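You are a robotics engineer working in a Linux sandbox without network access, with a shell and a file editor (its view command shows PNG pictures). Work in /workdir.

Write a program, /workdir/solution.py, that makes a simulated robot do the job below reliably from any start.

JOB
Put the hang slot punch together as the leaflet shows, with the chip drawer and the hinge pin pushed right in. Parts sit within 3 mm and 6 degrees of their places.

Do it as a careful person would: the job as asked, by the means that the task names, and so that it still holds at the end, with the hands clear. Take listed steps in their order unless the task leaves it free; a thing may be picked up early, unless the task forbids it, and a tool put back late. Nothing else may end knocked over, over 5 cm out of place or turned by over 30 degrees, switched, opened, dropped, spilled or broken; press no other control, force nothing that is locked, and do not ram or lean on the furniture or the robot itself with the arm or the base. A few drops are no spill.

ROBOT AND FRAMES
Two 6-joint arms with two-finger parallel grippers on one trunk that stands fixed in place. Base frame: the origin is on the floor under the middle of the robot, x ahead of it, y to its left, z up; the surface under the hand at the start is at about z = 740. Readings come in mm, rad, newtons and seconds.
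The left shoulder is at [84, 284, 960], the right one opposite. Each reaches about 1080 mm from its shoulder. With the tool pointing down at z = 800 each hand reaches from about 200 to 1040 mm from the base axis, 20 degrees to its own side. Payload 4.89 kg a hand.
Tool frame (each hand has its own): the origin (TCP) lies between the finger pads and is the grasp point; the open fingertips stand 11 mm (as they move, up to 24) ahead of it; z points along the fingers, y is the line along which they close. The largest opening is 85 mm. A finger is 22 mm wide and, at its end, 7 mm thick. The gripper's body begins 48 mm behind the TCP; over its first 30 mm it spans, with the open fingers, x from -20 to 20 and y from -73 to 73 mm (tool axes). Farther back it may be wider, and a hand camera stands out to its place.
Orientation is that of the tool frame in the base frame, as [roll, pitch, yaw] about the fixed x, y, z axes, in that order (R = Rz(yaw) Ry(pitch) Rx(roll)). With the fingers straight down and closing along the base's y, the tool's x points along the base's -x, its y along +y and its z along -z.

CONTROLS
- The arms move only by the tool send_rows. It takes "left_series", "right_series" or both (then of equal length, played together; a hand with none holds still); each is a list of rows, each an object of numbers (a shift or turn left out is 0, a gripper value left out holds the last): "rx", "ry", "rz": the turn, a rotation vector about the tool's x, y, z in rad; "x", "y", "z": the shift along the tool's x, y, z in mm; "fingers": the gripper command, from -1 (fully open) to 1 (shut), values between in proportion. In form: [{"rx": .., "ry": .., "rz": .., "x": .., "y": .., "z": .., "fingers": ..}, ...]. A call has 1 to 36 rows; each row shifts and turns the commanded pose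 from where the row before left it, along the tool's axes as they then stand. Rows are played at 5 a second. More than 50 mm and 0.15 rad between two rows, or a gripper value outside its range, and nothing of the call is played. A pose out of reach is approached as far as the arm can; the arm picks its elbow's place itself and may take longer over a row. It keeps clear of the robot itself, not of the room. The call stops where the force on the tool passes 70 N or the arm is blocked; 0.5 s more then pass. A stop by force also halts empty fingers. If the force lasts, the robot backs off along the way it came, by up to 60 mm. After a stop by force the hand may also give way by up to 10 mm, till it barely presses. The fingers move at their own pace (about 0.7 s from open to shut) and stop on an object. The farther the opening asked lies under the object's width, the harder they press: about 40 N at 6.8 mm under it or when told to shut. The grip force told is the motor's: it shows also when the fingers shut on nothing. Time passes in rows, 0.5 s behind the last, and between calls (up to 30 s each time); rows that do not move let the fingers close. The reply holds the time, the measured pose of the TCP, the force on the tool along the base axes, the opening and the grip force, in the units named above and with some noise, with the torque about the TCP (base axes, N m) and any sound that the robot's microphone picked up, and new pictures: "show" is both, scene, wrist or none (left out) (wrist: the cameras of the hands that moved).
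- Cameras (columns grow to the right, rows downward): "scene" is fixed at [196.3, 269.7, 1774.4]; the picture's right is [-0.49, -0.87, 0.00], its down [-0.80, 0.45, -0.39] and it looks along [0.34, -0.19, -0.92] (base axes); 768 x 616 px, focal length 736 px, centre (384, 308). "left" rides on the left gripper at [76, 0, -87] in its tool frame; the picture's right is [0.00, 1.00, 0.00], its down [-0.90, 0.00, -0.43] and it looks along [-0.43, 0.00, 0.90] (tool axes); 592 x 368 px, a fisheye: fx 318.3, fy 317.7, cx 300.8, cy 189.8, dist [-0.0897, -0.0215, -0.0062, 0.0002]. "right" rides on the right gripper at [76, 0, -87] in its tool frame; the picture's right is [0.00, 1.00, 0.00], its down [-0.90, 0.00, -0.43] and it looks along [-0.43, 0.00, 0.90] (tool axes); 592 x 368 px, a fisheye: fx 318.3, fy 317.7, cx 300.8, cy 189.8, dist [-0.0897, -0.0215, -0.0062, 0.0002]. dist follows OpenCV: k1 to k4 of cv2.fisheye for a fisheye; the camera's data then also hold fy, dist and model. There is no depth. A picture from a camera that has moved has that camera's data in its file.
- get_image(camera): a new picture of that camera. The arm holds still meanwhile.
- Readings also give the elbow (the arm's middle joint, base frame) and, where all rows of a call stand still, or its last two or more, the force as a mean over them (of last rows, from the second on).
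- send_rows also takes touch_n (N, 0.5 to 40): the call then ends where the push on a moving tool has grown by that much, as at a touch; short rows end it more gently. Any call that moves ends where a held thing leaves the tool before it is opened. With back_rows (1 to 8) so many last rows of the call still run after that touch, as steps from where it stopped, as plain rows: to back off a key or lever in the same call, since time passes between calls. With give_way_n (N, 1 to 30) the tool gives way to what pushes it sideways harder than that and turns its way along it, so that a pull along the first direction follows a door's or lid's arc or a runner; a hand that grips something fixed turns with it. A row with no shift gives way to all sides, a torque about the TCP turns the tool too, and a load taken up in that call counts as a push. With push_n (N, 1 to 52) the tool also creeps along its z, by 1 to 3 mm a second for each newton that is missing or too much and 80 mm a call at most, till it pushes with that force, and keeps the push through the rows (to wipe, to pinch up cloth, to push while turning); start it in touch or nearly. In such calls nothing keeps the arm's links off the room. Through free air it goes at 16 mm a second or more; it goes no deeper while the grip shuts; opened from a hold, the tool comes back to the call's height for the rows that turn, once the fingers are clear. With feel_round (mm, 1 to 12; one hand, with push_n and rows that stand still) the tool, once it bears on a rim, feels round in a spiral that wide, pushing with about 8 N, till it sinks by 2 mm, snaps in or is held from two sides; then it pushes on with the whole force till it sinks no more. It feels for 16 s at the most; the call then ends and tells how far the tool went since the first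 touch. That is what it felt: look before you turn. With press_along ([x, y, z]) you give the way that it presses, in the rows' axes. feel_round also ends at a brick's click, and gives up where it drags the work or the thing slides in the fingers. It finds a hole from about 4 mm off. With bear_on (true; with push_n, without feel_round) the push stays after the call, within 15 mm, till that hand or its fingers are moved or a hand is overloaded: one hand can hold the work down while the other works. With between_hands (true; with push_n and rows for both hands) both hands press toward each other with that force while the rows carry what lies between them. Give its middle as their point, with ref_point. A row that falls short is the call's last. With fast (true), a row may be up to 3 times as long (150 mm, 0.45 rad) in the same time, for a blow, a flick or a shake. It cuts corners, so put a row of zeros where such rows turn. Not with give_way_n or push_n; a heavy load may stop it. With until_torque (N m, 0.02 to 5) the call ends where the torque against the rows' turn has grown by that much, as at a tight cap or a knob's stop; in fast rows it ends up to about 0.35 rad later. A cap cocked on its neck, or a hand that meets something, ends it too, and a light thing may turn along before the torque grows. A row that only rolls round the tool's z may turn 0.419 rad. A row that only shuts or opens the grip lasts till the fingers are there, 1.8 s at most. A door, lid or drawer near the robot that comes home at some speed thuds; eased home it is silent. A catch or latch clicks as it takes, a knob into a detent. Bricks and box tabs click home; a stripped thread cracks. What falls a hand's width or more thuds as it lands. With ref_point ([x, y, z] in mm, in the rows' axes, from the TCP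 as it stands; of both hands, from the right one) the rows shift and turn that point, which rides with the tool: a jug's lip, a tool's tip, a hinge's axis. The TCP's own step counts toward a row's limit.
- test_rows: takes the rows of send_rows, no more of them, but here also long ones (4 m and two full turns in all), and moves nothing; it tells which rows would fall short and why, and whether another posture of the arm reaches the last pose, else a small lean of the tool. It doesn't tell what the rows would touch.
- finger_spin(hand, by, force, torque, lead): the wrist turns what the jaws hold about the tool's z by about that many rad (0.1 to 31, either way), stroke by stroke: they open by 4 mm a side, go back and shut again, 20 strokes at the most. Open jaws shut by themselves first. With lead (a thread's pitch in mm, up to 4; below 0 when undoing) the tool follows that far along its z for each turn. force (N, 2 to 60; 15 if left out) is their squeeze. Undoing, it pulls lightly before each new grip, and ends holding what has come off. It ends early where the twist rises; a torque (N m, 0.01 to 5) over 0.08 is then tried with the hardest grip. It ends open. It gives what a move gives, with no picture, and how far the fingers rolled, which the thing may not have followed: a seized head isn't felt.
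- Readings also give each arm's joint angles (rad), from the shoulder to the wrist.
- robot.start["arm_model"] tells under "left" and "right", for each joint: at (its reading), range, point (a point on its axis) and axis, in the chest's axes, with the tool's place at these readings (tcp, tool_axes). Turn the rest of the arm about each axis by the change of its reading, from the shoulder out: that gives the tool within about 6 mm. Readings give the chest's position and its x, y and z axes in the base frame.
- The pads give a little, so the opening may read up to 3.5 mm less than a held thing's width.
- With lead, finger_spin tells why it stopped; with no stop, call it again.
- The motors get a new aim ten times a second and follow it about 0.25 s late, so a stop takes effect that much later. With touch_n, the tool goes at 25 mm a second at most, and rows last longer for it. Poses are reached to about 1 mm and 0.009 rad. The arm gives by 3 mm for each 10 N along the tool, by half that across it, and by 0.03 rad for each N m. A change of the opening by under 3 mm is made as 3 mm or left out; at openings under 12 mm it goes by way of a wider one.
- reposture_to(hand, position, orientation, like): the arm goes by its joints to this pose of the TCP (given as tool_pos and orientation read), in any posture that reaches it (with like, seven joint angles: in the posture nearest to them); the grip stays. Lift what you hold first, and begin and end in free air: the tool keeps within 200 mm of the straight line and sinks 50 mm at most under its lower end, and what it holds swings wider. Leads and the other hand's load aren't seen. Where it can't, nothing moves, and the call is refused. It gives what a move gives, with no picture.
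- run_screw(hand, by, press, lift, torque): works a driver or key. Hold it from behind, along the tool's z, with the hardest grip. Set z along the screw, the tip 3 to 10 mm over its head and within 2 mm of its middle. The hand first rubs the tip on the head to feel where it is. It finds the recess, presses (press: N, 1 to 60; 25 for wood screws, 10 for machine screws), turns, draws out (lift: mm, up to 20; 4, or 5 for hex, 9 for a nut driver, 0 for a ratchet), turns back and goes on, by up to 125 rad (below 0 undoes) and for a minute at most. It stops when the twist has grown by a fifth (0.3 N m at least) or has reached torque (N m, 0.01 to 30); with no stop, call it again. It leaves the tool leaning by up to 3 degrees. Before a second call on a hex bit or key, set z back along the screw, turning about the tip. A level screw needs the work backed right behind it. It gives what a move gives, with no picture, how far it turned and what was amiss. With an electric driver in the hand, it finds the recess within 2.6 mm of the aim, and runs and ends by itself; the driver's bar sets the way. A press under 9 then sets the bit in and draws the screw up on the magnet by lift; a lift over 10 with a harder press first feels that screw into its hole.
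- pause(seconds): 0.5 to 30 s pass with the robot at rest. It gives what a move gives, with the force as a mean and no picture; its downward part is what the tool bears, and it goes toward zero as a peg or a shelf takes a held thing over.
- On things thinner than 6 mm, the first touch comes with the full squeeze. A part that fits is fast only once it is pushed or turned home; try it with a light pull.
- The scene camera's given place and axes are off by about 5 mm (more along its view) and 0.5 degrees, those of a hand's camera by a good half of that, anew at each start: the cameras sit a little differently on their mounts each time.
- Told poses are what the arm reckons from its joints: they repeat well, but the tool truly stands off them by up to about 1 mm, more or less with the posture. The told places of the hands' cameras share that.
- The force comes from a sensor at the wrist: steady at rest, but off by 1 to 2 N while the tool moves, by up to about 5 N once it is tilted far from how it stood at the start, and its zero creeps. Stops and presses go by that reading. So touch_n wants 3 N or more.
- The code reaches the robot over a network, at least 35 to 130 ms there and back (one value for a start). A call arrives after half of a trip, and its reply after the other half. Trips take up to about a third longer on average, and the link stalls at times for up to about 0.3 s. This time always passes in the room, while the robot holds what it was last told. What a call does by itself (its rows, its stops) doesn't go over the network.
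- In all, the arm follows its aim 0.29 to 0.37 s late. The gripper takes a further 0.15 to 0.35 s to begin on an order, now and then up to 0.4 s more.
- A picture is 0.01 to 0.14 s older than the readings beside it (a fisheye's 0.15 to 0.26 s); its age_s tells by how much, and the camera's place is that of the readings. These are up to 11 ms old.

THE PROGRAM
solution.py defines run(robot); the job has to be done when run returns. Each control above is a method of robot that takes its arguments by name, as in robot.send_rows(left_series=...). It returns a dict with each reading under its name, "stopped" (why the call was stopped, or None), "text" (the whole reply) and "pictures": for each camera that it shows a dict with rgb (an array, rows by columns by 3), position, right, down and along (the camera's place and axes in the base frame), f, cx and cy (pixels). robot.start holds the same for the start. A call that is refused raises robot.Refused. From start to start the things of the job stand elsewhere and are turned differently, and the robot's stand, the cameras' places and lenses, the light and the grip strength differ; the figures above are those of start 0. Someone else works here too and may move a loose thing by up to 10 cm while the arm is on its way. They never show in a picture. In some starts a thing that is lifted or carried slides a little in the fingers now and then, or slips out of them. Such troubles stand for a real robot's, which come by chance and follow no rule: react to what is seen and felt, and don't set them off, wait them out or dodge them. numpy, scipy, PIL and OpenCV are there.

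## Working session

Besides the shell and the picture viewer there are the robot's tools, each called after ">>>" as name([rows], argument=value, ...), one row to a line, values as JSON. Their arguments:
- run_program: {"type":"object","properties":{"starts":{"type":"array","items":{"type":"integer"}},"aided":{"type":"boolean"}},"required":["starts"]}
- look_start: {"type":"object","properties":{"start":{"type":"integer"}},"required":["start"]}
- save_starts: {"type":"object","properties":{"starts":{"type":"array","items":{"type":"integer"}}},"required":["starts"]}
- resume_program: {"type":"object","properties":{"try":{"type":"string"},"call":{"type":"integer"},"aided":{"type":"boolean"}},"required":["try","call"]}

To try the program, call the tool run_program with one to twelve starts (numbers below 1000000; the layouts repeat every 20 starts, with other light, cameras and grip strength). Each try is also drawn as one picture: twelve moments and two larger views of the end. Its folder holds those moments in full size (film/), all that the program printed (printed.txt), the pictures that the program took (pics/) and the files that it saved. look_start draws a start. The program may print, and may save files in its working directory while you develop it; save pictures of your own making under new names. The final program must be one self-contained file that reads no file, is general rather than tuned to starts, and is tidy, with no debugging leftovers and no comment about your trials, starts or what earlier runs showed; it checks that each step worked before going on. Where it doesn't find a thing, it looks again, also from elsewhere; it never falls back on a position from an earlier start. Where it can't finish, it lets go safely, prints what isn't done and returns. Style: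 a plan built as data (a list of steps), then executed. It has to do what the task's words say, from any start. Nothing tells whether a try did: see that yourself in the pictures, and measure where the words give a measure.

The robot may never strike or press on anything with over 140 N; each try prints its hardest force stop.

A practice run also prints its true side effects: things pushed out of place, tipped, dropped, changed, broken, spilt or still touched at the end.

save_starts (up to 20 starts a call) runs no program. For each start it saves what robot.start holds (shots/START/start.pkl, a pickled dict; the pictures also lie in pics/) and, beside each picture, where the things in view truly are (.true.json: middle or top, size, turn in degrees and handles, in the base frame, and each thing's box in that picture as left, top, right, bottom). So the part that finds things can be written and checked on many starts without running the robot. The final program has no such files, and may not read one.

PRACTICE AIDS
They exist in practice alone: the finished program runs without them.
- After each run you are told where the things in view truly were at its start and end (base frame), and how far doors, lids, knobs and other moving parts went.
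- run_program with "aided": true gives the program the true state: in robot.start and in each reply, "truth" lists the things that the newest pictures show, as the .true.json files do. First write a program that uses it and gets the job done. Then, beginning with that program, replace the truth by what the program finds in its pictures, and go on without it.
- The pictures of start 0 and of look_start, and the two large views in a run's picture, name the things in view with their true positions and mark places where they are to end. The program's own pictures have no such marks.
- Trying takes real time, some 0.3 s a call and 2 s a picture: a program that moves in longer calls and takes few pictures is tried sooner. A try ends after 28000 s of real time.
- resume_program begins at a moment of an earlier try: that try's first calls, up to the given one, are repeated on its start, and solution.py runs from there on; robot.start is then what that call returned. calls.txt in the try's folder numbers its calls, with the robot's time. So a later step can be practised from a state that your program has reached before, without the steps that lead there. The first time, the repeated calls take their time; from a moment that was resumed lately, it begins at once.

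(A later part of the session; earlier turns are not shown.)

>>> run_program(starts=[132,133,134,135,136,137,138,139,140,141,142,143], aided=true)

```text
start 132: the program ran to its end; ended at 663 s after 372 calls; force stops 0; side effects: none; picture: runs/017_start132/film.png
truly, at the start (base frame, mm): chip drawer middle [344.0, -182.0, 754.0], turned -97.0 degrees; die plate middle [394.0, 254.0, 756.0], turned -90.0 degrees; guide block middle [508.0, 254.0, 757.0], turned -90.0 degrees; return spring middle [419.0, 162.0, 754.0], turned 27.0 degrees; return spring middle [375.0, 383.0, 754.0], turned -71.0 degrees; punch head middle [545.0, 411.0, 754.0], turned -47.0 degrees; slot punch lever middle [495.0, -184.0, 753.0], turned 75.0 degrees; hinge pin middle [500.0, -281.0, 751.0], turned -179.0 degrees; punch leaflet middle [800.0, 169.0, 873.0], turned -94.0 degrees; slot punch body middle [524.0, 84.0, 781.0], turned -90.0 degrees; grey work mat middle [482.0, 84.0, 755.0], turned -90.0 degrees
truly, at the end (base frame, mm): chip drawer middle [504.0, 75.0, 756.0], turned -91.0 degrees; die plate middle [515.0, 87.0, 768.0], turned -91.0 degrees; guide block middle [519.0, 87.0, 775.0], turned -91.0 degrees; punch head middle [524.0, 87.0, 791.0], turned -91.0 degrees; slot punch lever middle [524.0, 87.0, 808.0], turned -90.0 degrees; hinge pin middle [569.0, 79.0, 806.0], turned -91.0 degrees
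return spring: the return spring has moved
The punch is put together.
cpu 67 pictures 88

start 133: the program ran to its end; ended at 898 s after 473 calls; force stops 0; side effects: none; picture: runs/017_start133/film.png
truly, at the start (base frame, mm): chip drawer middle [584.0, -304.0, 754.0], turned -6.0 degrees; die plate middle [444.0, 154.0, 756.0], turned -90.0 degrees; guide block middle [558.0, 154.0, 757.0], turned -90.0 degrees; return spring middle [650.0, 261.0, 754.0], turned -63.0 degrees; return spring middle [447.0, 213.0, 754.0], turned -101.0 degrees; punch head middle [544.0, 342.0, 754.0], turned -123.0 degrees; slot punch lever middle [412.0, -64.0, 753.0], turned 83.0 degrees; hinge pin middle [426.0, -421.0, 749.0], turned 169.0 degrees; punch leaflet middle [823.0, -100.0, 873.0], turned -90.0 degrees; slot punch body middle [574.0, -16.0, 781.0], turned -90.0 degrees; grey work mat middle [532.0, -16.0, 755.0], turned -90.0 degrees
truly, at the end (base frame, mm): chip drawer middle [557.0, -21.0, 756.0], turned -90.0 degrees; die plate middle [567.0, -9.0, 768.0], turned -90.0 degrees; guide block middle [571.0, -9.0, 775.0], turned -90.0 degrees; punch head middle [576.0, -9.0, 791.0], turned -90.0 degrees; slot punch lever middle [576.0, -9.0, 808.0], turned -90.0 degrees; hinge pin middle [622.0, -17.0, 806.0], turned -90.0 degrees
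hinge pin: the right arm was stopped: stopped in row 5 (right hand): the held thing left the tool; the commanded pose is now the measured one
hinge pin: the right arm was stopped: stopped in row 7 (right hand): the held thing left the tool; the commanded pose is now the measured one
hinge pin: the right arm was stopped: stopped in row 5 (right hand): the held thing left the tool; the commanded pose is now the measured one
The punch is put together.
cpu 120 pictures 106

start 134: the program ran to its end; ended at 802 s after 451 calls; force stops 0; side effects: none; picture: runs/017_start134/film.png
truly, at the start (base frame, mm): chip drawer middle [227.0, -140.0, 754.0], turned 142.0 degrees; die plate middle [294.0, 154.0, 756.0], turned -90.0 degrees; guide block middle [408.0, 154.0, 757.0], turned -90.0 degrees; return spring middle [385.0, 76.0, 754.0], turned 53.0 degrees; return spring middle [415.0, 336.0, 754.0], turned 66.0 degrees; punch head middle [480.0, 277.0, 754.0], turned -28.0 degrees; slot punch lever middle [506.0, -211.0, 753.0], turned 124.0 degrees; hinge pin middle [376.0, -232.0, 751.0], turned -16.0 degrees; punch leaflet middle [709.0, -87.0, 873.0], turned -84.0 degrees; slot punch body middle [424.0, -16.0, 781.0], turned -90.0 degrees
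truly, at the end (base frame, mm): chip drawer middle [405.0, -25.0, 756.0], turned -91.0 degrees; die plate middle [416.0, -13.0, 768.0], turned -91.0 degrees; guide block middle [420.0, -13.0, 775.0], turned -91.0 degrees; return spring middle [430.0, -31.0, 788.0], turned 61.0 degrees; punch head middle [425.0, -13.0, 791.0], turned -91.0 degrees; slot punch lever middle [425.0, -13.0, 808.0], turned -91.0 degrees; hinge pin middle [471.0, -21.0, 806.0], turned -91.0 degrees; slot punch body middle [426.0, -13.0, 781.0], turned -91.0 degrees; punch leaflet middle [709.0, -87.0, 873.0], turned -84.0 degrees
slot punch lever: the right arm was stopped: stopped in row 4 (right hand): the held thing left the tool; the commanded pose is now the measured one
hinge pin: the right arm was stopped: stopped in row 4 (right hand): the held thing left the tool; the commanded pose is now the measured one
The punch is put together.
cpu 104 pictures 99

start 135: the program ran to its end; ended at 767 s after 413 calls; force stops 0; side effects: none; picture: runs/017_start135/film.png
truly, at the start (base frame, mm): chip drawer middle [309.0, -214.0, 754.0], turned -119.0 degrees; die plate middle [394.0, 204.0, 756.0], turned -90.0 degrees; guide block middle [508.0, 204.0, 757.0], turned -90.0 degrees; return spring middle [492.0, 328.0, 754.0], turned 47.0 degrees; return spring middle [446.0, 379.0, 754.0], turned 119.0 degrees; punch head middle [391.0, 76.0, 754.0], turned 9.0 degrees; slot punch lever middle [387.0, -332.0, 753.0], turned 94.0 degrees; hinge pin middle [497.0, -258.0, 751.0], turned 168.0 degrees; punch leaflet middle [812.0, -1.0, 873.0], turned -84.0 degrees; slot punch body middle [524.0, 34.0, 781.0], turned -90.0 degrees; grey work mat middle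 [482.0, 34.0, 755.0], turned -90.0 degrees
truly, at the end (base frame, mm): chip drawer middle [504.0, 27.0, 756.0], turned -91.0 degrees; die plate middle [515.0, 39.0, 768.0], turned -91.0 degrees; guide block middle [519.0, 39.0, 775.0], turned -91.0 degrees; punch head middle [524.0, 39.0, 791.0], turned -91.0 degrees; slot punch lever middle [524.0, 39.0, 808.0], turned -91.0 degrees; hinge pin middle [570.0, 31.0, 806.0], turned -91.0 degrees
die plate: the left arm was stopped: stopped in row 7 (left hand): the held thing left the tool; the commanded pose is now the measured one
The punch is put together.
cpu 82 pictures 93

start 136: the program ran to its end; ended at 432 s after 222 calls; force stops 0; side effects: none; picture: runs/017_start136/film.png
truly, at the start (base frame, mm): chip drawer middle [493.0, -232.0, 754.0], turned -88.0 degrees; die plate middle [444.0, 154.0, 756.0], turned -90.0 degrees; guide block middle [558.0, 154.0, 757.0], turned -90.0 degrees; return spring middle [418.0, 210.0, 754.0], turned -1.0 degrees; return spring middle [660.0, 251.0, 754.0], turned 7.0 degrees; punch head middle [500.0, 401.0, 751.0], turned -142.0 degrees; slot punch lever middle [527.0, -128.0, 753.0], turned -112.0 degrees; hinge pin middle [452.0, -392.0, 751.0], turned -21.0 degrees; slot punch body middle [574.0, -16.0, 781.0], turned -90.0 degrees; grey work mat middle [532.0, -16.0, 755.0], turned -90.0 degrees; punch leaflet middle [860.0, 47.0, 873.0], turned -97.0 degrees
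truly, at the end (base frame, mm): chip drawer middle [561.0, -317.0, 754.0], turned 0.0 degrees; die plate middle [444.0, 154.0, 756.0], turned -90.0 degrees; guide block middle [558.0, 154.0, 757.0], turned -90.0 degrees; return spring middle [418.0, 210.0, 754.0], turned -1.0 degrees; return spring middle [660.0, 251.0, 754.0], turned 7.0 degrees; punch head middle [500.0, 401.0, 751.0], turned -142.0 degrees; slot punch lever middle [507.0, -122.0, 753.0], turned -110.0 degrees; hinge pin middle [452.0, -391.0, 751.0], turned -21.0 degrees
chip drawer: the right arm was stopped: stopped in row 6 (right hand): the held thing left the tool; the commanded pose is now the measured one
chip drawer: the right arm was stopped: stopped in row 6 (right hand): the held thing left the tool; the commanded pose is now the measured one
chip drawer: the right arm was stopped: stopped in row 4 (right hand): the force on the tool changed by as much as was asked; the commanded pose now lies on the row's line, as far along as the tool got
chip drawer: the right arm was stopped: stopped in row 5 (right hand): the force on the tool changed by as much as was asked; the commanded pose now lies on the row's line, as far along as the tool got
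chip drawer: the right arm was stopped: stopped in row 4 (right hand): the force on the tool changed by as much as was asked; the commanded pose now lies on the row's line, as far along as the tool got
chip drawer: the right arm was stopped: stopped in row 4 (right hand): the force on the tool changed by as much as was asked; the commanded pose now lies on the row's line, as far along as the tool got
chip drawer: the right arm was stopped: stopped in row 4 (right hand): the force on the tool changed by as much as was asked; the commanded pose now lies on the row's line, as far along as the tool got
Not done: chip drawer, die plate, guide block, return spring, return spring, punch head, slot punch lever, hinge pin
cpu 59 pictures 42

start 137: the program ran to its end; ended at 674 s after 379 calls; force stops 0; side effects: none; picture: runs/017_start137/film.png
truly, at the start (base frame, mm): chip drawer middle [383.0, -155.0, 754.0], turned 75.0 degrees; die plate middle [444.0, 304.0, 756.0], turned -90.0 degrees; guide block middle [558.0, 304.0, 757.0], turned -90.0 degrees; return spring middle [464.0, 193.0, 754.0], turned -117.0 degrees; return spring middle [384.0, 296.0, 754.0], turned 180.0 degrees; punch head middle [650.0, 441.0, 754.0], turned -65.0 degrees; slot punch lever middle [481.0, -273.0, 752.0], turned 85.0 degrees; hinge pin middle [522.0, -194.0, 751.0], turned -168.0 degrees; slot punch body middle [574.0, 134.0, 781.0], turned -90.0 degrees; grey work mat middle [532.0, 134.0, 755.0], turned -90.0 degrees; punch leaflet middle [870.0, 142.0, 873.0], turned -89.0 degrees
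truly, at the end (base frame, mm): chip drawer middle [556.0, 130.0, 756.0], turned -92.0 degrees; die plate middle [567.0, 142.0, 768.0], turned -92.0 degrees; guide block middle [571.0, 142.0, 775.0], turned -92.0 degrees; return spring middle [580.0, 159.0, 788.0], turned -131.0 degrees; punch head middle [576.0, 142.0, 791.0], turned -92.0 degrees; slot punch lever middle [576.0, 142.0, 808.0], turned -92.0 degrees; hinge pin middle [621.0, 134.0, 806.0], turned -92.0 degrees
The punch is put together.
cpu 73 pictures 87

start 138: the program ran to its end; ended at 670 s after 359 calls; force stops 0; side effects: none; picture: runs/017_start138/film.png
truly, at the start (base frame, mm): chip drawer middle [396.0, -199.0, 754.0], turned -17.0 degrees; die plate middle [444.0, 154.0, 756.0], turned -90.0 degrees; guide block middle [558.0, 154.0, 757.0], turned -90.0 degrees; return spring middle [499.0, 125.0, 754.0], turned 115.0 degrees; return spring middle [603.0, 136.0, 754.0], turned 22.0 degrees; punch head middle [624.0, 331.0, 754.0], turned -31.0 degrees; slot punch lever middle [512.0, -401.0, 753.0], turned 63.0 degrees; hinge pin middle [488.0, -291.0, 751.0], turned 17.0 degrees; slot punch body middle [574.0, -16.0, 781.0], turned -90.0 degrees; grey work mat middle [532.0, -16.0, 755.0], turned -90.0 degrees; punch leaflet middle [845.0, -48.0, 873.0], turned -91.0 degrees
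truly, at the end (base frame, mm): chip drawer middle [555.0, -24.0, 756.0], turned -92.0 degrees; die plate middle [566.0, -11.0, 768.0], turned -92.0 degrees; guide block middle [570.0, -12.0, 775.0], turned -92.0 degrees; punch head middle [575.0, -11.0, 791.0], turned -92.0 degrees; slot punch lever middle [575.0, -12.0, 808.0], turned -92.0 degrees; hinge pin middle [620.0, -20.0, 806.0], turned -92.0 degrees
The punch is put together.
cpu 66 pictures 81

start 139: the program ran to its end; ended at 660 s after 350 calls; force stops 0; side effects: none; picture: runs/017_start139/film.png
truly, at the start (base frame, mm): chip drawer middle [526.0, -185.0, 754.0], turned 108.0 degrees; die plate middle [344.0, 254.0, 756.0], turned -90.0 degrees; guide block middle [458.0, 254.0, 757.0], turned -90.0 degrees; return spring middle [510.0, 391.0, 754.0], turned 132.0 degrees; return spring middle [526.0, 431.0, 754.0], turned -136.0 degrees; punch head middle [327.0, 62.0, 754.0], turned -102.0 degrees; slot punch lever middle [320.0, -58.0, 753.0], turned 54.0 degrees; hinge pin middle [304.0, -309.0, 751.0], turned 3.0 degrees; punch leaflet middle [761.0, 64.0, 873.0], turned -91.0 degrees; slot punch body middle [474.0, 84.0, 781.0], turned -90.0 degrees; grey work mat middle [432.0, 84.0, 755.0], turned -90.0 degrees
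truly, at the end (base frame, mm): chip drawer middle [455.0, 78.0, 756.0], turned -91.0 degrees; die plate middle [465.0, 91.0, 768.0], turned -91.0 degrees; guide block middle [470.0, 91.0, 775.0], turned -91.0 degrees; return spring middle [479.0, 73.0, 788.0], turned -150.0 degrees; punch head middle [475.0, 91.0, 791.0], turned -91.0 degrees; slot punch lever middle [474.0, 91.0, 808.0], turned -91.0 degrees; hinge pin middle [520.0, 83.0, 806.0], turned -91.0 degrees; slot punch body middle [476.0, 91.0, 781.0], turned -91.0 degrees
The punch is put together.
cpu 65 pictures 79

start 140: the program ran to its end; ended at 712 s after 379 calls; force stops 0; side effects: none; picture: runs/017_start140/film.png
truly, at the start (base frame, mm): chip drawer middle [408.0, -100.0, 754.0], turned 89.0 degrees; die plate middle [444.0, 254.0, 756.0], turned -90.0 degrees; guide block middle [558.0, 254.0, 757.0], turned -90.0 degrees; return spring middle [511.0, 394.0, 754.0], turned 81.0 degrees; return spring middle [643.0, 236.0, 754.0], turned -48.0 degrees; punch head middle [551.0, 519.0, 748.0], turned 13.0 degrees; slot punch lever middle [652.0, -14.0, 753.0], turned 109.0 degrees; hinge pin middle [408.0, -216.0, 751.0], turned -80.0 degrees; slot punch body middle [574.0, 84.0, 781.0], turned -90.0 degrees; grey work mat middle [532.0, 84.0, 755.0], turned -90.0 degrees; punch leaflet middle [857.0, 70.0, 873.0], turned -92.0 degrees
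truly, at the end (base frame, mm): chip drawer middle [556.0, 77.0, 756.0], turned -91.0 degrees; die plate middle [566.0, 89.0, 768.0], turned -91.0 degrees; guide block middle [571.0, 89.0, 775.0], turned -91.0 degrees; punch head middle [575.0, 89.0, 791.0], turned -91.0 degrees; slot punch lever middle [575.0, 89.0, 808.0], turned -91.0 degrees; hinge pin middle [621.0, 81.0, 806.0], turned -91.0 degrees
slot punch lever: the fingers met something by the slot punch lever
The punch is put together.
cpu 76 pictures 84

start 141: the program ran to its end; ended at 849 s after 456 calls; force stops 0; side effects: none; picture: runs/017_start141/film.png
truly, at the start (base frame, mm): chip drawer middle [319.0, -259.0, 754.0], turned 151.0 degrees; die plate middle [394.0, 154.0, 756.0], turned -90.0 degrees; guide block middle [508.0, 154.0, 757.0], turned -90.0 degrees; return spring middle [348.0, 336.0, 754.0], turned 14.0 degrees; return spring middle [550.0, 311.0, 754.0], turned -172.0 degrees; punch head middle [574.0, 194.0, 754.0], turned -175.0 degrees; slot punch lever middle [374.0, 4.0, 753.0], turned 118.0 degrees; hinge pin middle [513.0, -337.0, 751.0], turned -106.0 degrees; punch leaflet middle [820.0, 40.0, 873.0], turned -84.0 degrees; slot punch body middle [524.0, -16.0, 781.0], turned -90.0 degrees
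truly, at the end (base frame, mm): chip drawer middle [505.0, -25.0, 756.0], turned -91.0 degrees; die plate middle [516.0, -13.0, 768.0], turned -91.0 degrees; guide block middle [520.0, -13.0, 775.0], turned -91.0 degrees; punch head middle [525.0, -13.0, 791.0], turned -91.0 degrees; slot punch lever middle [525.0, -13.0, 808.0], turned -91.0 degrees; hinge pin middle [571.0, -22.0, 806.0], turned -91.0 degrees
chip drawer: the right arm was stopped: stopped in row 6 (right hand): the force on the tool changed by as much as was asked; the commanded pose now lies on the row's line, as far along as the tool got
die plate: the left arm was stopped: stopped in row 6 (left hand): the held thing left the tool; the commanded pose is now the measured one
The punch is put together.
cpu 90 pictures 100

start 142: the program ran to its end; ended at 668 s after 360 calls; force stops 0; side effects: none; picture: runs/017_start142/film.png
truly, at the start (base frame, mm): chip drawer middle [491.0, -131.0, 754.0], turned -8.0 degrees; die plate middle [344.0, 154.0, 756.0], turned -90.0 degrees; guide block middle [458.0, 154.0, 757.0], turned -90.0 degrees; return spring middle [284.0, 255.0, 754.0], turned -158.0 degrees; return spring middle [441.0, 84.0, 754.0], turned 32.0 degrees; punch head middle [393.0, 352.0, 754.0], turned -40.0 degrees; slot punch lever middle [325.0, 5.0, 753.0], turned 68.0 degrees; hinge pin middle [328.0, -135.0, 751.0], turned -53.0 degrees; punch leaflet middle [758.0, -101.0, 873.0], turned -79.0 degrees; slot punch body middle [474.0, -16.0, 781.0], turned -90.0 degrees; grey work mat middle [432.0, -16.0, 755.0], turned -90.0 degrees
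truly, at the end (base frame, mm): chip drawer middle [455.0, -21.0, 756.0], turned -89.0 degrees; die plate middle [466.0, -8.0, 768.0], turned -89.0 degrees; guide block middle [470.0, -8.0, 775.0], turned -89.0 degrees; punch head middle [475.0, -8.0, 791.0], turned -89.0 degrees; slot punch lever middle [474.0, -7.0, 808.0], turned -89.0 degrees; hinge pin middle [521.0, -14.0, 806.0], turned -89.0 degrees; slot punch body middle [475.0, -7.0, 781.0], turned -89.0 degrees
The punch is put together.
cpu 66 pictures 81

start 143: the program ran to its end; ended at 713 s after 385 calls; force stops 0; side effects: none; picture: runs/017_start143/film.png
truly, at the start (base frame, mm): chip drawer middle [481.0, -210.0, 754.0], turned -21.0 degrees; die plate middle [444.0, 154.0, 756.0], turned -90.0 degrees; guide block middle [558.0, 154.0, 757.0], turned -90.0 degrees; return spring middle [482.0, 369.0, 754.0], turned -132.0 degrees; return spring middle [369.0, 50.0, 754.0], turned -98.0 degrees; punch head middle [619.0, 79.0, 754.0], turned -19.0 degrees; slot punch lever middle [650.0, -131.0, 753.0], turned -39.0 degrees; hinge pin middle [549.0, -321.0, 751.0], turned -9.0 degrees; slot punch body middle [574.0, -16.0, 781.0], turned -90.0 degrees; grey work mat middle [532.0, -16.0, 755.0], turned -90.0 degrees; punch leaflet middle [847.0, 45.0, 873.0], turned -87.0 degrees
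truly, at the end (base frame, mm): chip drawer middle [556.0, -24.0, 756.0], turned -92.0 degrees; die plate middle [567.0, -12.0, 768.0], turned -92.0 degrees; guide block middle [571.0, -12.0, 775.0], turned -92.0 degrees; punch head middle [576.0, -12.0, 791.0], turned -92.0 degrees; slot punch lever middle [576.0, -12.0, 808.0], turned -92.0 degrees; hinge pin middle [621.0, -20.0, 806.0], turned -92.0 degrees
punch head: the left arm was stopped: stopped in row 5 (left hand): the held thing left the tool; the commanded pose is now the measured one
The punch is put together.
cpu 76 pictures 90
```

```bash
cd /workdir; ls runs | tail -15; wc -l src/*; cat runs/017_start136/printed.txt | head -60
```

```text
016_start129
016_start130
016_start131
017_start132
017_start133
017_start134
017_start135
017_start136
017_start137
017_start138
017_start139
017_start140
017_start141
017_start142
017_start143
    90 src/p1_geometry.py
   265 src/p2_shapes.py
   331 src/p3_vision.py
   184 src/p4_arm.py
   133 src/p5_parts.py
   141 src/p6_bench.py
   339 src/p7_search.py
   472 src/p8_skills.py
   106 src/p9_plan.py
  2061 total
chip drawer: the right arm was stopped: stopped in row 6 (right hand): the held thing left the tool; the commanded pose is now the measured one
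chip drawer: the right arm was stopped: stopped in row 6 (right hand): the held thing left the tool; the commanded pose is now the measured one
chip drawer: the right arm was stopped: stopped in row 4 (right hand): the force on the tool changed by as much as was asked; the commanded pose now lies on the row's line, as far along as the tool got
chip drawer: the right arm was stopped: stopped in row 5 (right hand): the force on the tool changed by as much as was asked; the commanded pose now lies on the row's line, as far along as the tool got
chip drawer: the right arm was stopped: stopped in row 4 (right hand): the force on the tool changed by as much as was asked; the commanded pose now lies on the row's line, as far along as the tool got
chip drawer: the right arm was stopped: stopped in row 4 (right hand): the force on the tool changed by as much as was asked; the commanded pose now lies on the row's line, as far along as the tool got
chip drawer: the right arm was stopped: stopped in row 4 (right hand): the force on the tool changed by as much as was asked; the commanded pose now lies on the row's line, as far along as the tool got
Not done: chip drawer, die plate, guide block, return spring, return spring, punch head, slot punch lever, hinge pin
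cpu 59 pictures 42
```

```bash
cd /workdir; ls runs/017_start136 runs/017_start136/film | head -40; head -c 6000 runs/017_start136/debug.txt; echo
```

```text
runs/017_start136:
calls.txt
debug.txt
film
film.png
log.pkl
pics
printed.txt
solution.py

runs/017_start136/film:
00_0s.png
01_12s.png
02_35s.png
03_69s.png
04_121s.png
05_144s.png
06_175s.png
07_208s.png
08_248s.png
09_309s.png
10_371s.png
11_432s.png
[0] == looking round
[6] body [600. -18. 746.] [574.011 -13.551 746.      0.      0.      0.003] 0.76
[18] mount left [-1.6557 -1.1634 -1.9462 -0.0038 -0.003  -0.0005] body [573.613 -15.948 745.991  -0.     -0.      0.002] [0.79 0.82 0.81 0.73]
[31] mount right [-1.1925  1.9112  1.5877  0.0004  0.0001 -0.0005] body [573.862 -17.479 745.977   0.002  -0.001  -0.   ] [0.79 0.88 0.77 0.76]
[56] mat [531.928 -17.695 745.55    0.      0.001   0.001] [0.73 0.86 0.74 0.81 0.63 0.35 0.53 0.73] 0.65
[56]        chip drawer [ 494. -212.  746.] 0.149 [ 493. -234.  755.] 0.69 cover 0.83
[56]        chip drawer [ 496. -262.  746.] 0.093 [ 493. -234.  755.] 0.69 cover 0.83
[56]        die plate [632.  40. 746.] 0.221 [616.  55. 748.] 0.2 cover 0.23
[56]        die plate [444. 134. 746.] 0.163 [443. 154. 755.] 0.72 cover 0.77
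[56]        die plate [558. 182. 746.] 0.153 [563. 153. 749.] 0.5 cover 0.63
[56]        die plate [446. 178. 746.] 0.151 [443. 154. 755.] 0.72 cover 0.77
[56]        guide block [632.  38. 746.] 0.227 [610.  46. 771.] 0.2 cover 0.25
[56]        guide block [558. 180. 746.] 0.194 [558. 154. 757.] 0.73 cover 0.72
[56]        guide block [448. 178. 746.] 0.174 [447. 155. 756.] 0.5 cover 0.78
[56]        guide block [444. 136. 746.] 0.138 [447. 155. 757.] 0.5 cover 0.76
[56]        punch head [514. 420. 746.] 0.126 [499. 401. 750.] 0.75 cover 0.56
[56]        punch head [478. 394. 746.] 0.048 [499. 401. 752.] 0.71 cover 0.57
[56]        slot punch lever [ 564. -142.  746.] 0.172 [ 527. -129.  753.] 0.81 cover 0.69
[56]        slot punch lever [ 496. -114.  746.] 0.144 [ 527. -129.  754.] 0.81 cover 0.69
[56]     slot punch lever [ 527. -129.  753.] 0.81 
[56]     punch head [499. 401. 750.] 0.75 
[56]     guide block [558. 154. 757.] 0.73 
[56]     die plate [443. 154. 755.] 0.72 
[56]     chip drawer [ 493. -234.  755.] 0.69 
[56]     die plate [563. 153. 749.] 0.5 
[56]     guide block [447. 155. 756.] 0.5 taken
[56]        hinge pin [666. 252. 746.] 0.227 [694. 292. 751.] 0.13 cover 0.0
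[56]        hinge pin [420. 218. 746.] 0.097 [430. 197. 751.] 0.11 cover 0.06
[56]        hinge pin [542. 188. 746.] 0.092 [533. 168. 768.] 0.13 cover 0.0
[56]        hinge pin [ 492. -406.  746.] 0.078 [ 452. -394.  751.] 0.59 cover 0.51
[56]        hinge pin [ 480. -412.  746.] 0.066 [ 451. -392.  751.] 0.52 cover 0.56
[56]        hinge pin [578. 188. 746.] 0.059 [585. 150. 751.] 0.08 cover 0.1
[56]        hinge pin [ 596. -172.  746.] 0.054 [ 603. -181.  768.] 0.1 cover 0.06
[56]        hinge pin [ 416. -380.  746.] 0.054 [ 449. -393.  751.] 0.56 cover 0.47
[56]     hinge pin [ 452. -394.  751.] 0.59 
[56]     hinge pin [ 451. -392.  751.] 0.52 
[56]     return spring [662. 252. 753.] 0.9 
[56]     return spring [662. 252. 753.] 0.9 taken
[56]     return spring [418. 210. 753.] 0.56 
[56]     return spring [418. 210. 753.] 0.56 
[56]     return spring [ 534. -172.  753.] 0.3 
[56]     return spring [ 534. -172.  753.] 0.3 
[56] == chip drawer
[56]    lane slot punch lever -7.0
[63] found slot punch lever [ 526.3 -128.8  753.5] [0.134 0.008 0.991] -22 [0.67 0.8 ] 0.7
[66]    grasp cost 8.9
[68] pick right [ 515.3 -124.3  770.1] [-0.   -0.03  0.  ] -22 (-57, 0, 8) 76 moved [ 0.5  0.1 -0.3] [0.66 0.79 0.77]
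[74] grip 56.0 23.6 [-0.2  0.5  0. ] [ 0.446 -0.    -0.218  0.    -0.003  0.   ]
[75] set down slot punch lever [ 612.26752301 -317.69452917  745.46092132] 1.2
[76]    !! stopped in row 6 (right hand): the held thing left the tool; the commanded pose is now the measured one
[76] chip drawer: the right arm was stopped: stopped in row 6 (right hand): the held thing left the tool; the commanded pose is now the measured one
[78] == clearing the left hand
[78] == clearing the right hand
[79] == chip drawer
[85] found chip drawer [ 493.  -233.4  754.3] [0.    0.005 1.   ] 2 [0.87 0.84] 0.85
[86]    grasp cost 34.6
[88] pick right [ 494.9 -276.   772.3] [0.11 0.   0.  ] -88 (0, -82.3, 9) 29.8 moved [0.3 0.1 0.3] [0.87 0.84 0.81]
[94] grip 22.0 23.9 [ 0.1 -0.2 -0.1] [-0.111 -0.    -0.418 -0.     0.003  0.   ]
[95]    !! stopped in row 6 (right hand): the held thing left the tool; the commanded pose is now the measured one
[95] chip drawer: the right arm was stopped: stopped in row 6 (right hand): the held thing left the tool; the commanded pose is now the measured one
[97] == clearing the left hand
[97] == clearing the right hand
[98] == chip drawer
[104]        chip drawer [ 496. -254.  746.] 0.156 [ 495. -275.  755.] 0.92 cover 0.85
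[104]        chip drawer [ 498. -304.  746.] 0.077 [ 495. -275.  755.] 0.92 cover 0.85
[104]    likely [([495.0, -275.0, 755.0], 0.92)]
[110] found chip drawer [ 495.  -274.4  754.6] [ 0.001 -0.001  1.   ] 3 [0.85 0.81] 0.82
[111]    grasp cost 18.1
[113] pick right [ 497.1 -317.   772.3] [0.11 0.   0.  ] -87 (0, -82.3, 9) 29.8 moved [ 0.3 -0.1 -0.2] [0.85 0.81 0.82]
[119] grip 22.0 23.9 [-0.4 -0.5  0.1] [ 0.088 -0.    -0.287 -0.     0.004  0.   ]
[121] chip drawer: the right arm was stopped: stopped in row 4 (right hand): the force on the tool changed by as much as was asked; the commanded pose now lies on the row's line, as far along as the tool got
[122] set down chip drawer [ 562.26752301 -317.69452917  745.46092132] 0.2
[127] == clearing the left hand
[127] == clearing the right hand
[129] == chip drawer
[135] found chip drawer [ 558.9 -319.4  754.1] [ 0.001 -0.004  1.   ] 90 [0.88 0.89] 0.88
[136]    grasp cost 1.2
[138] pick right [ 601.4 -319.3  772.4] [0.  0.1 0. ] 0 (0, -82.3, 9) 41.8 moved [0.  0.2 0.2] [0.88 0.89 0.85]
[144] grip 22.0 24.5 [-0.2  0.  -0.1] [ 0.339 -0.     0.465  0.    -0.001 -0.   ]
[146] chip drawer: the right arm was stopped: stopped in row 5 (right hand): the force on the tool changed by as much as was asked; the commanded pose now lies on the row's line, as far along as the tool got
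[147] set down chip drawer [ 562.26752301 -317.69452917  745.46092132] 0.1
[152] == clearing the left hand
[152] == clearing the right hand
[153] == chip drawer
```

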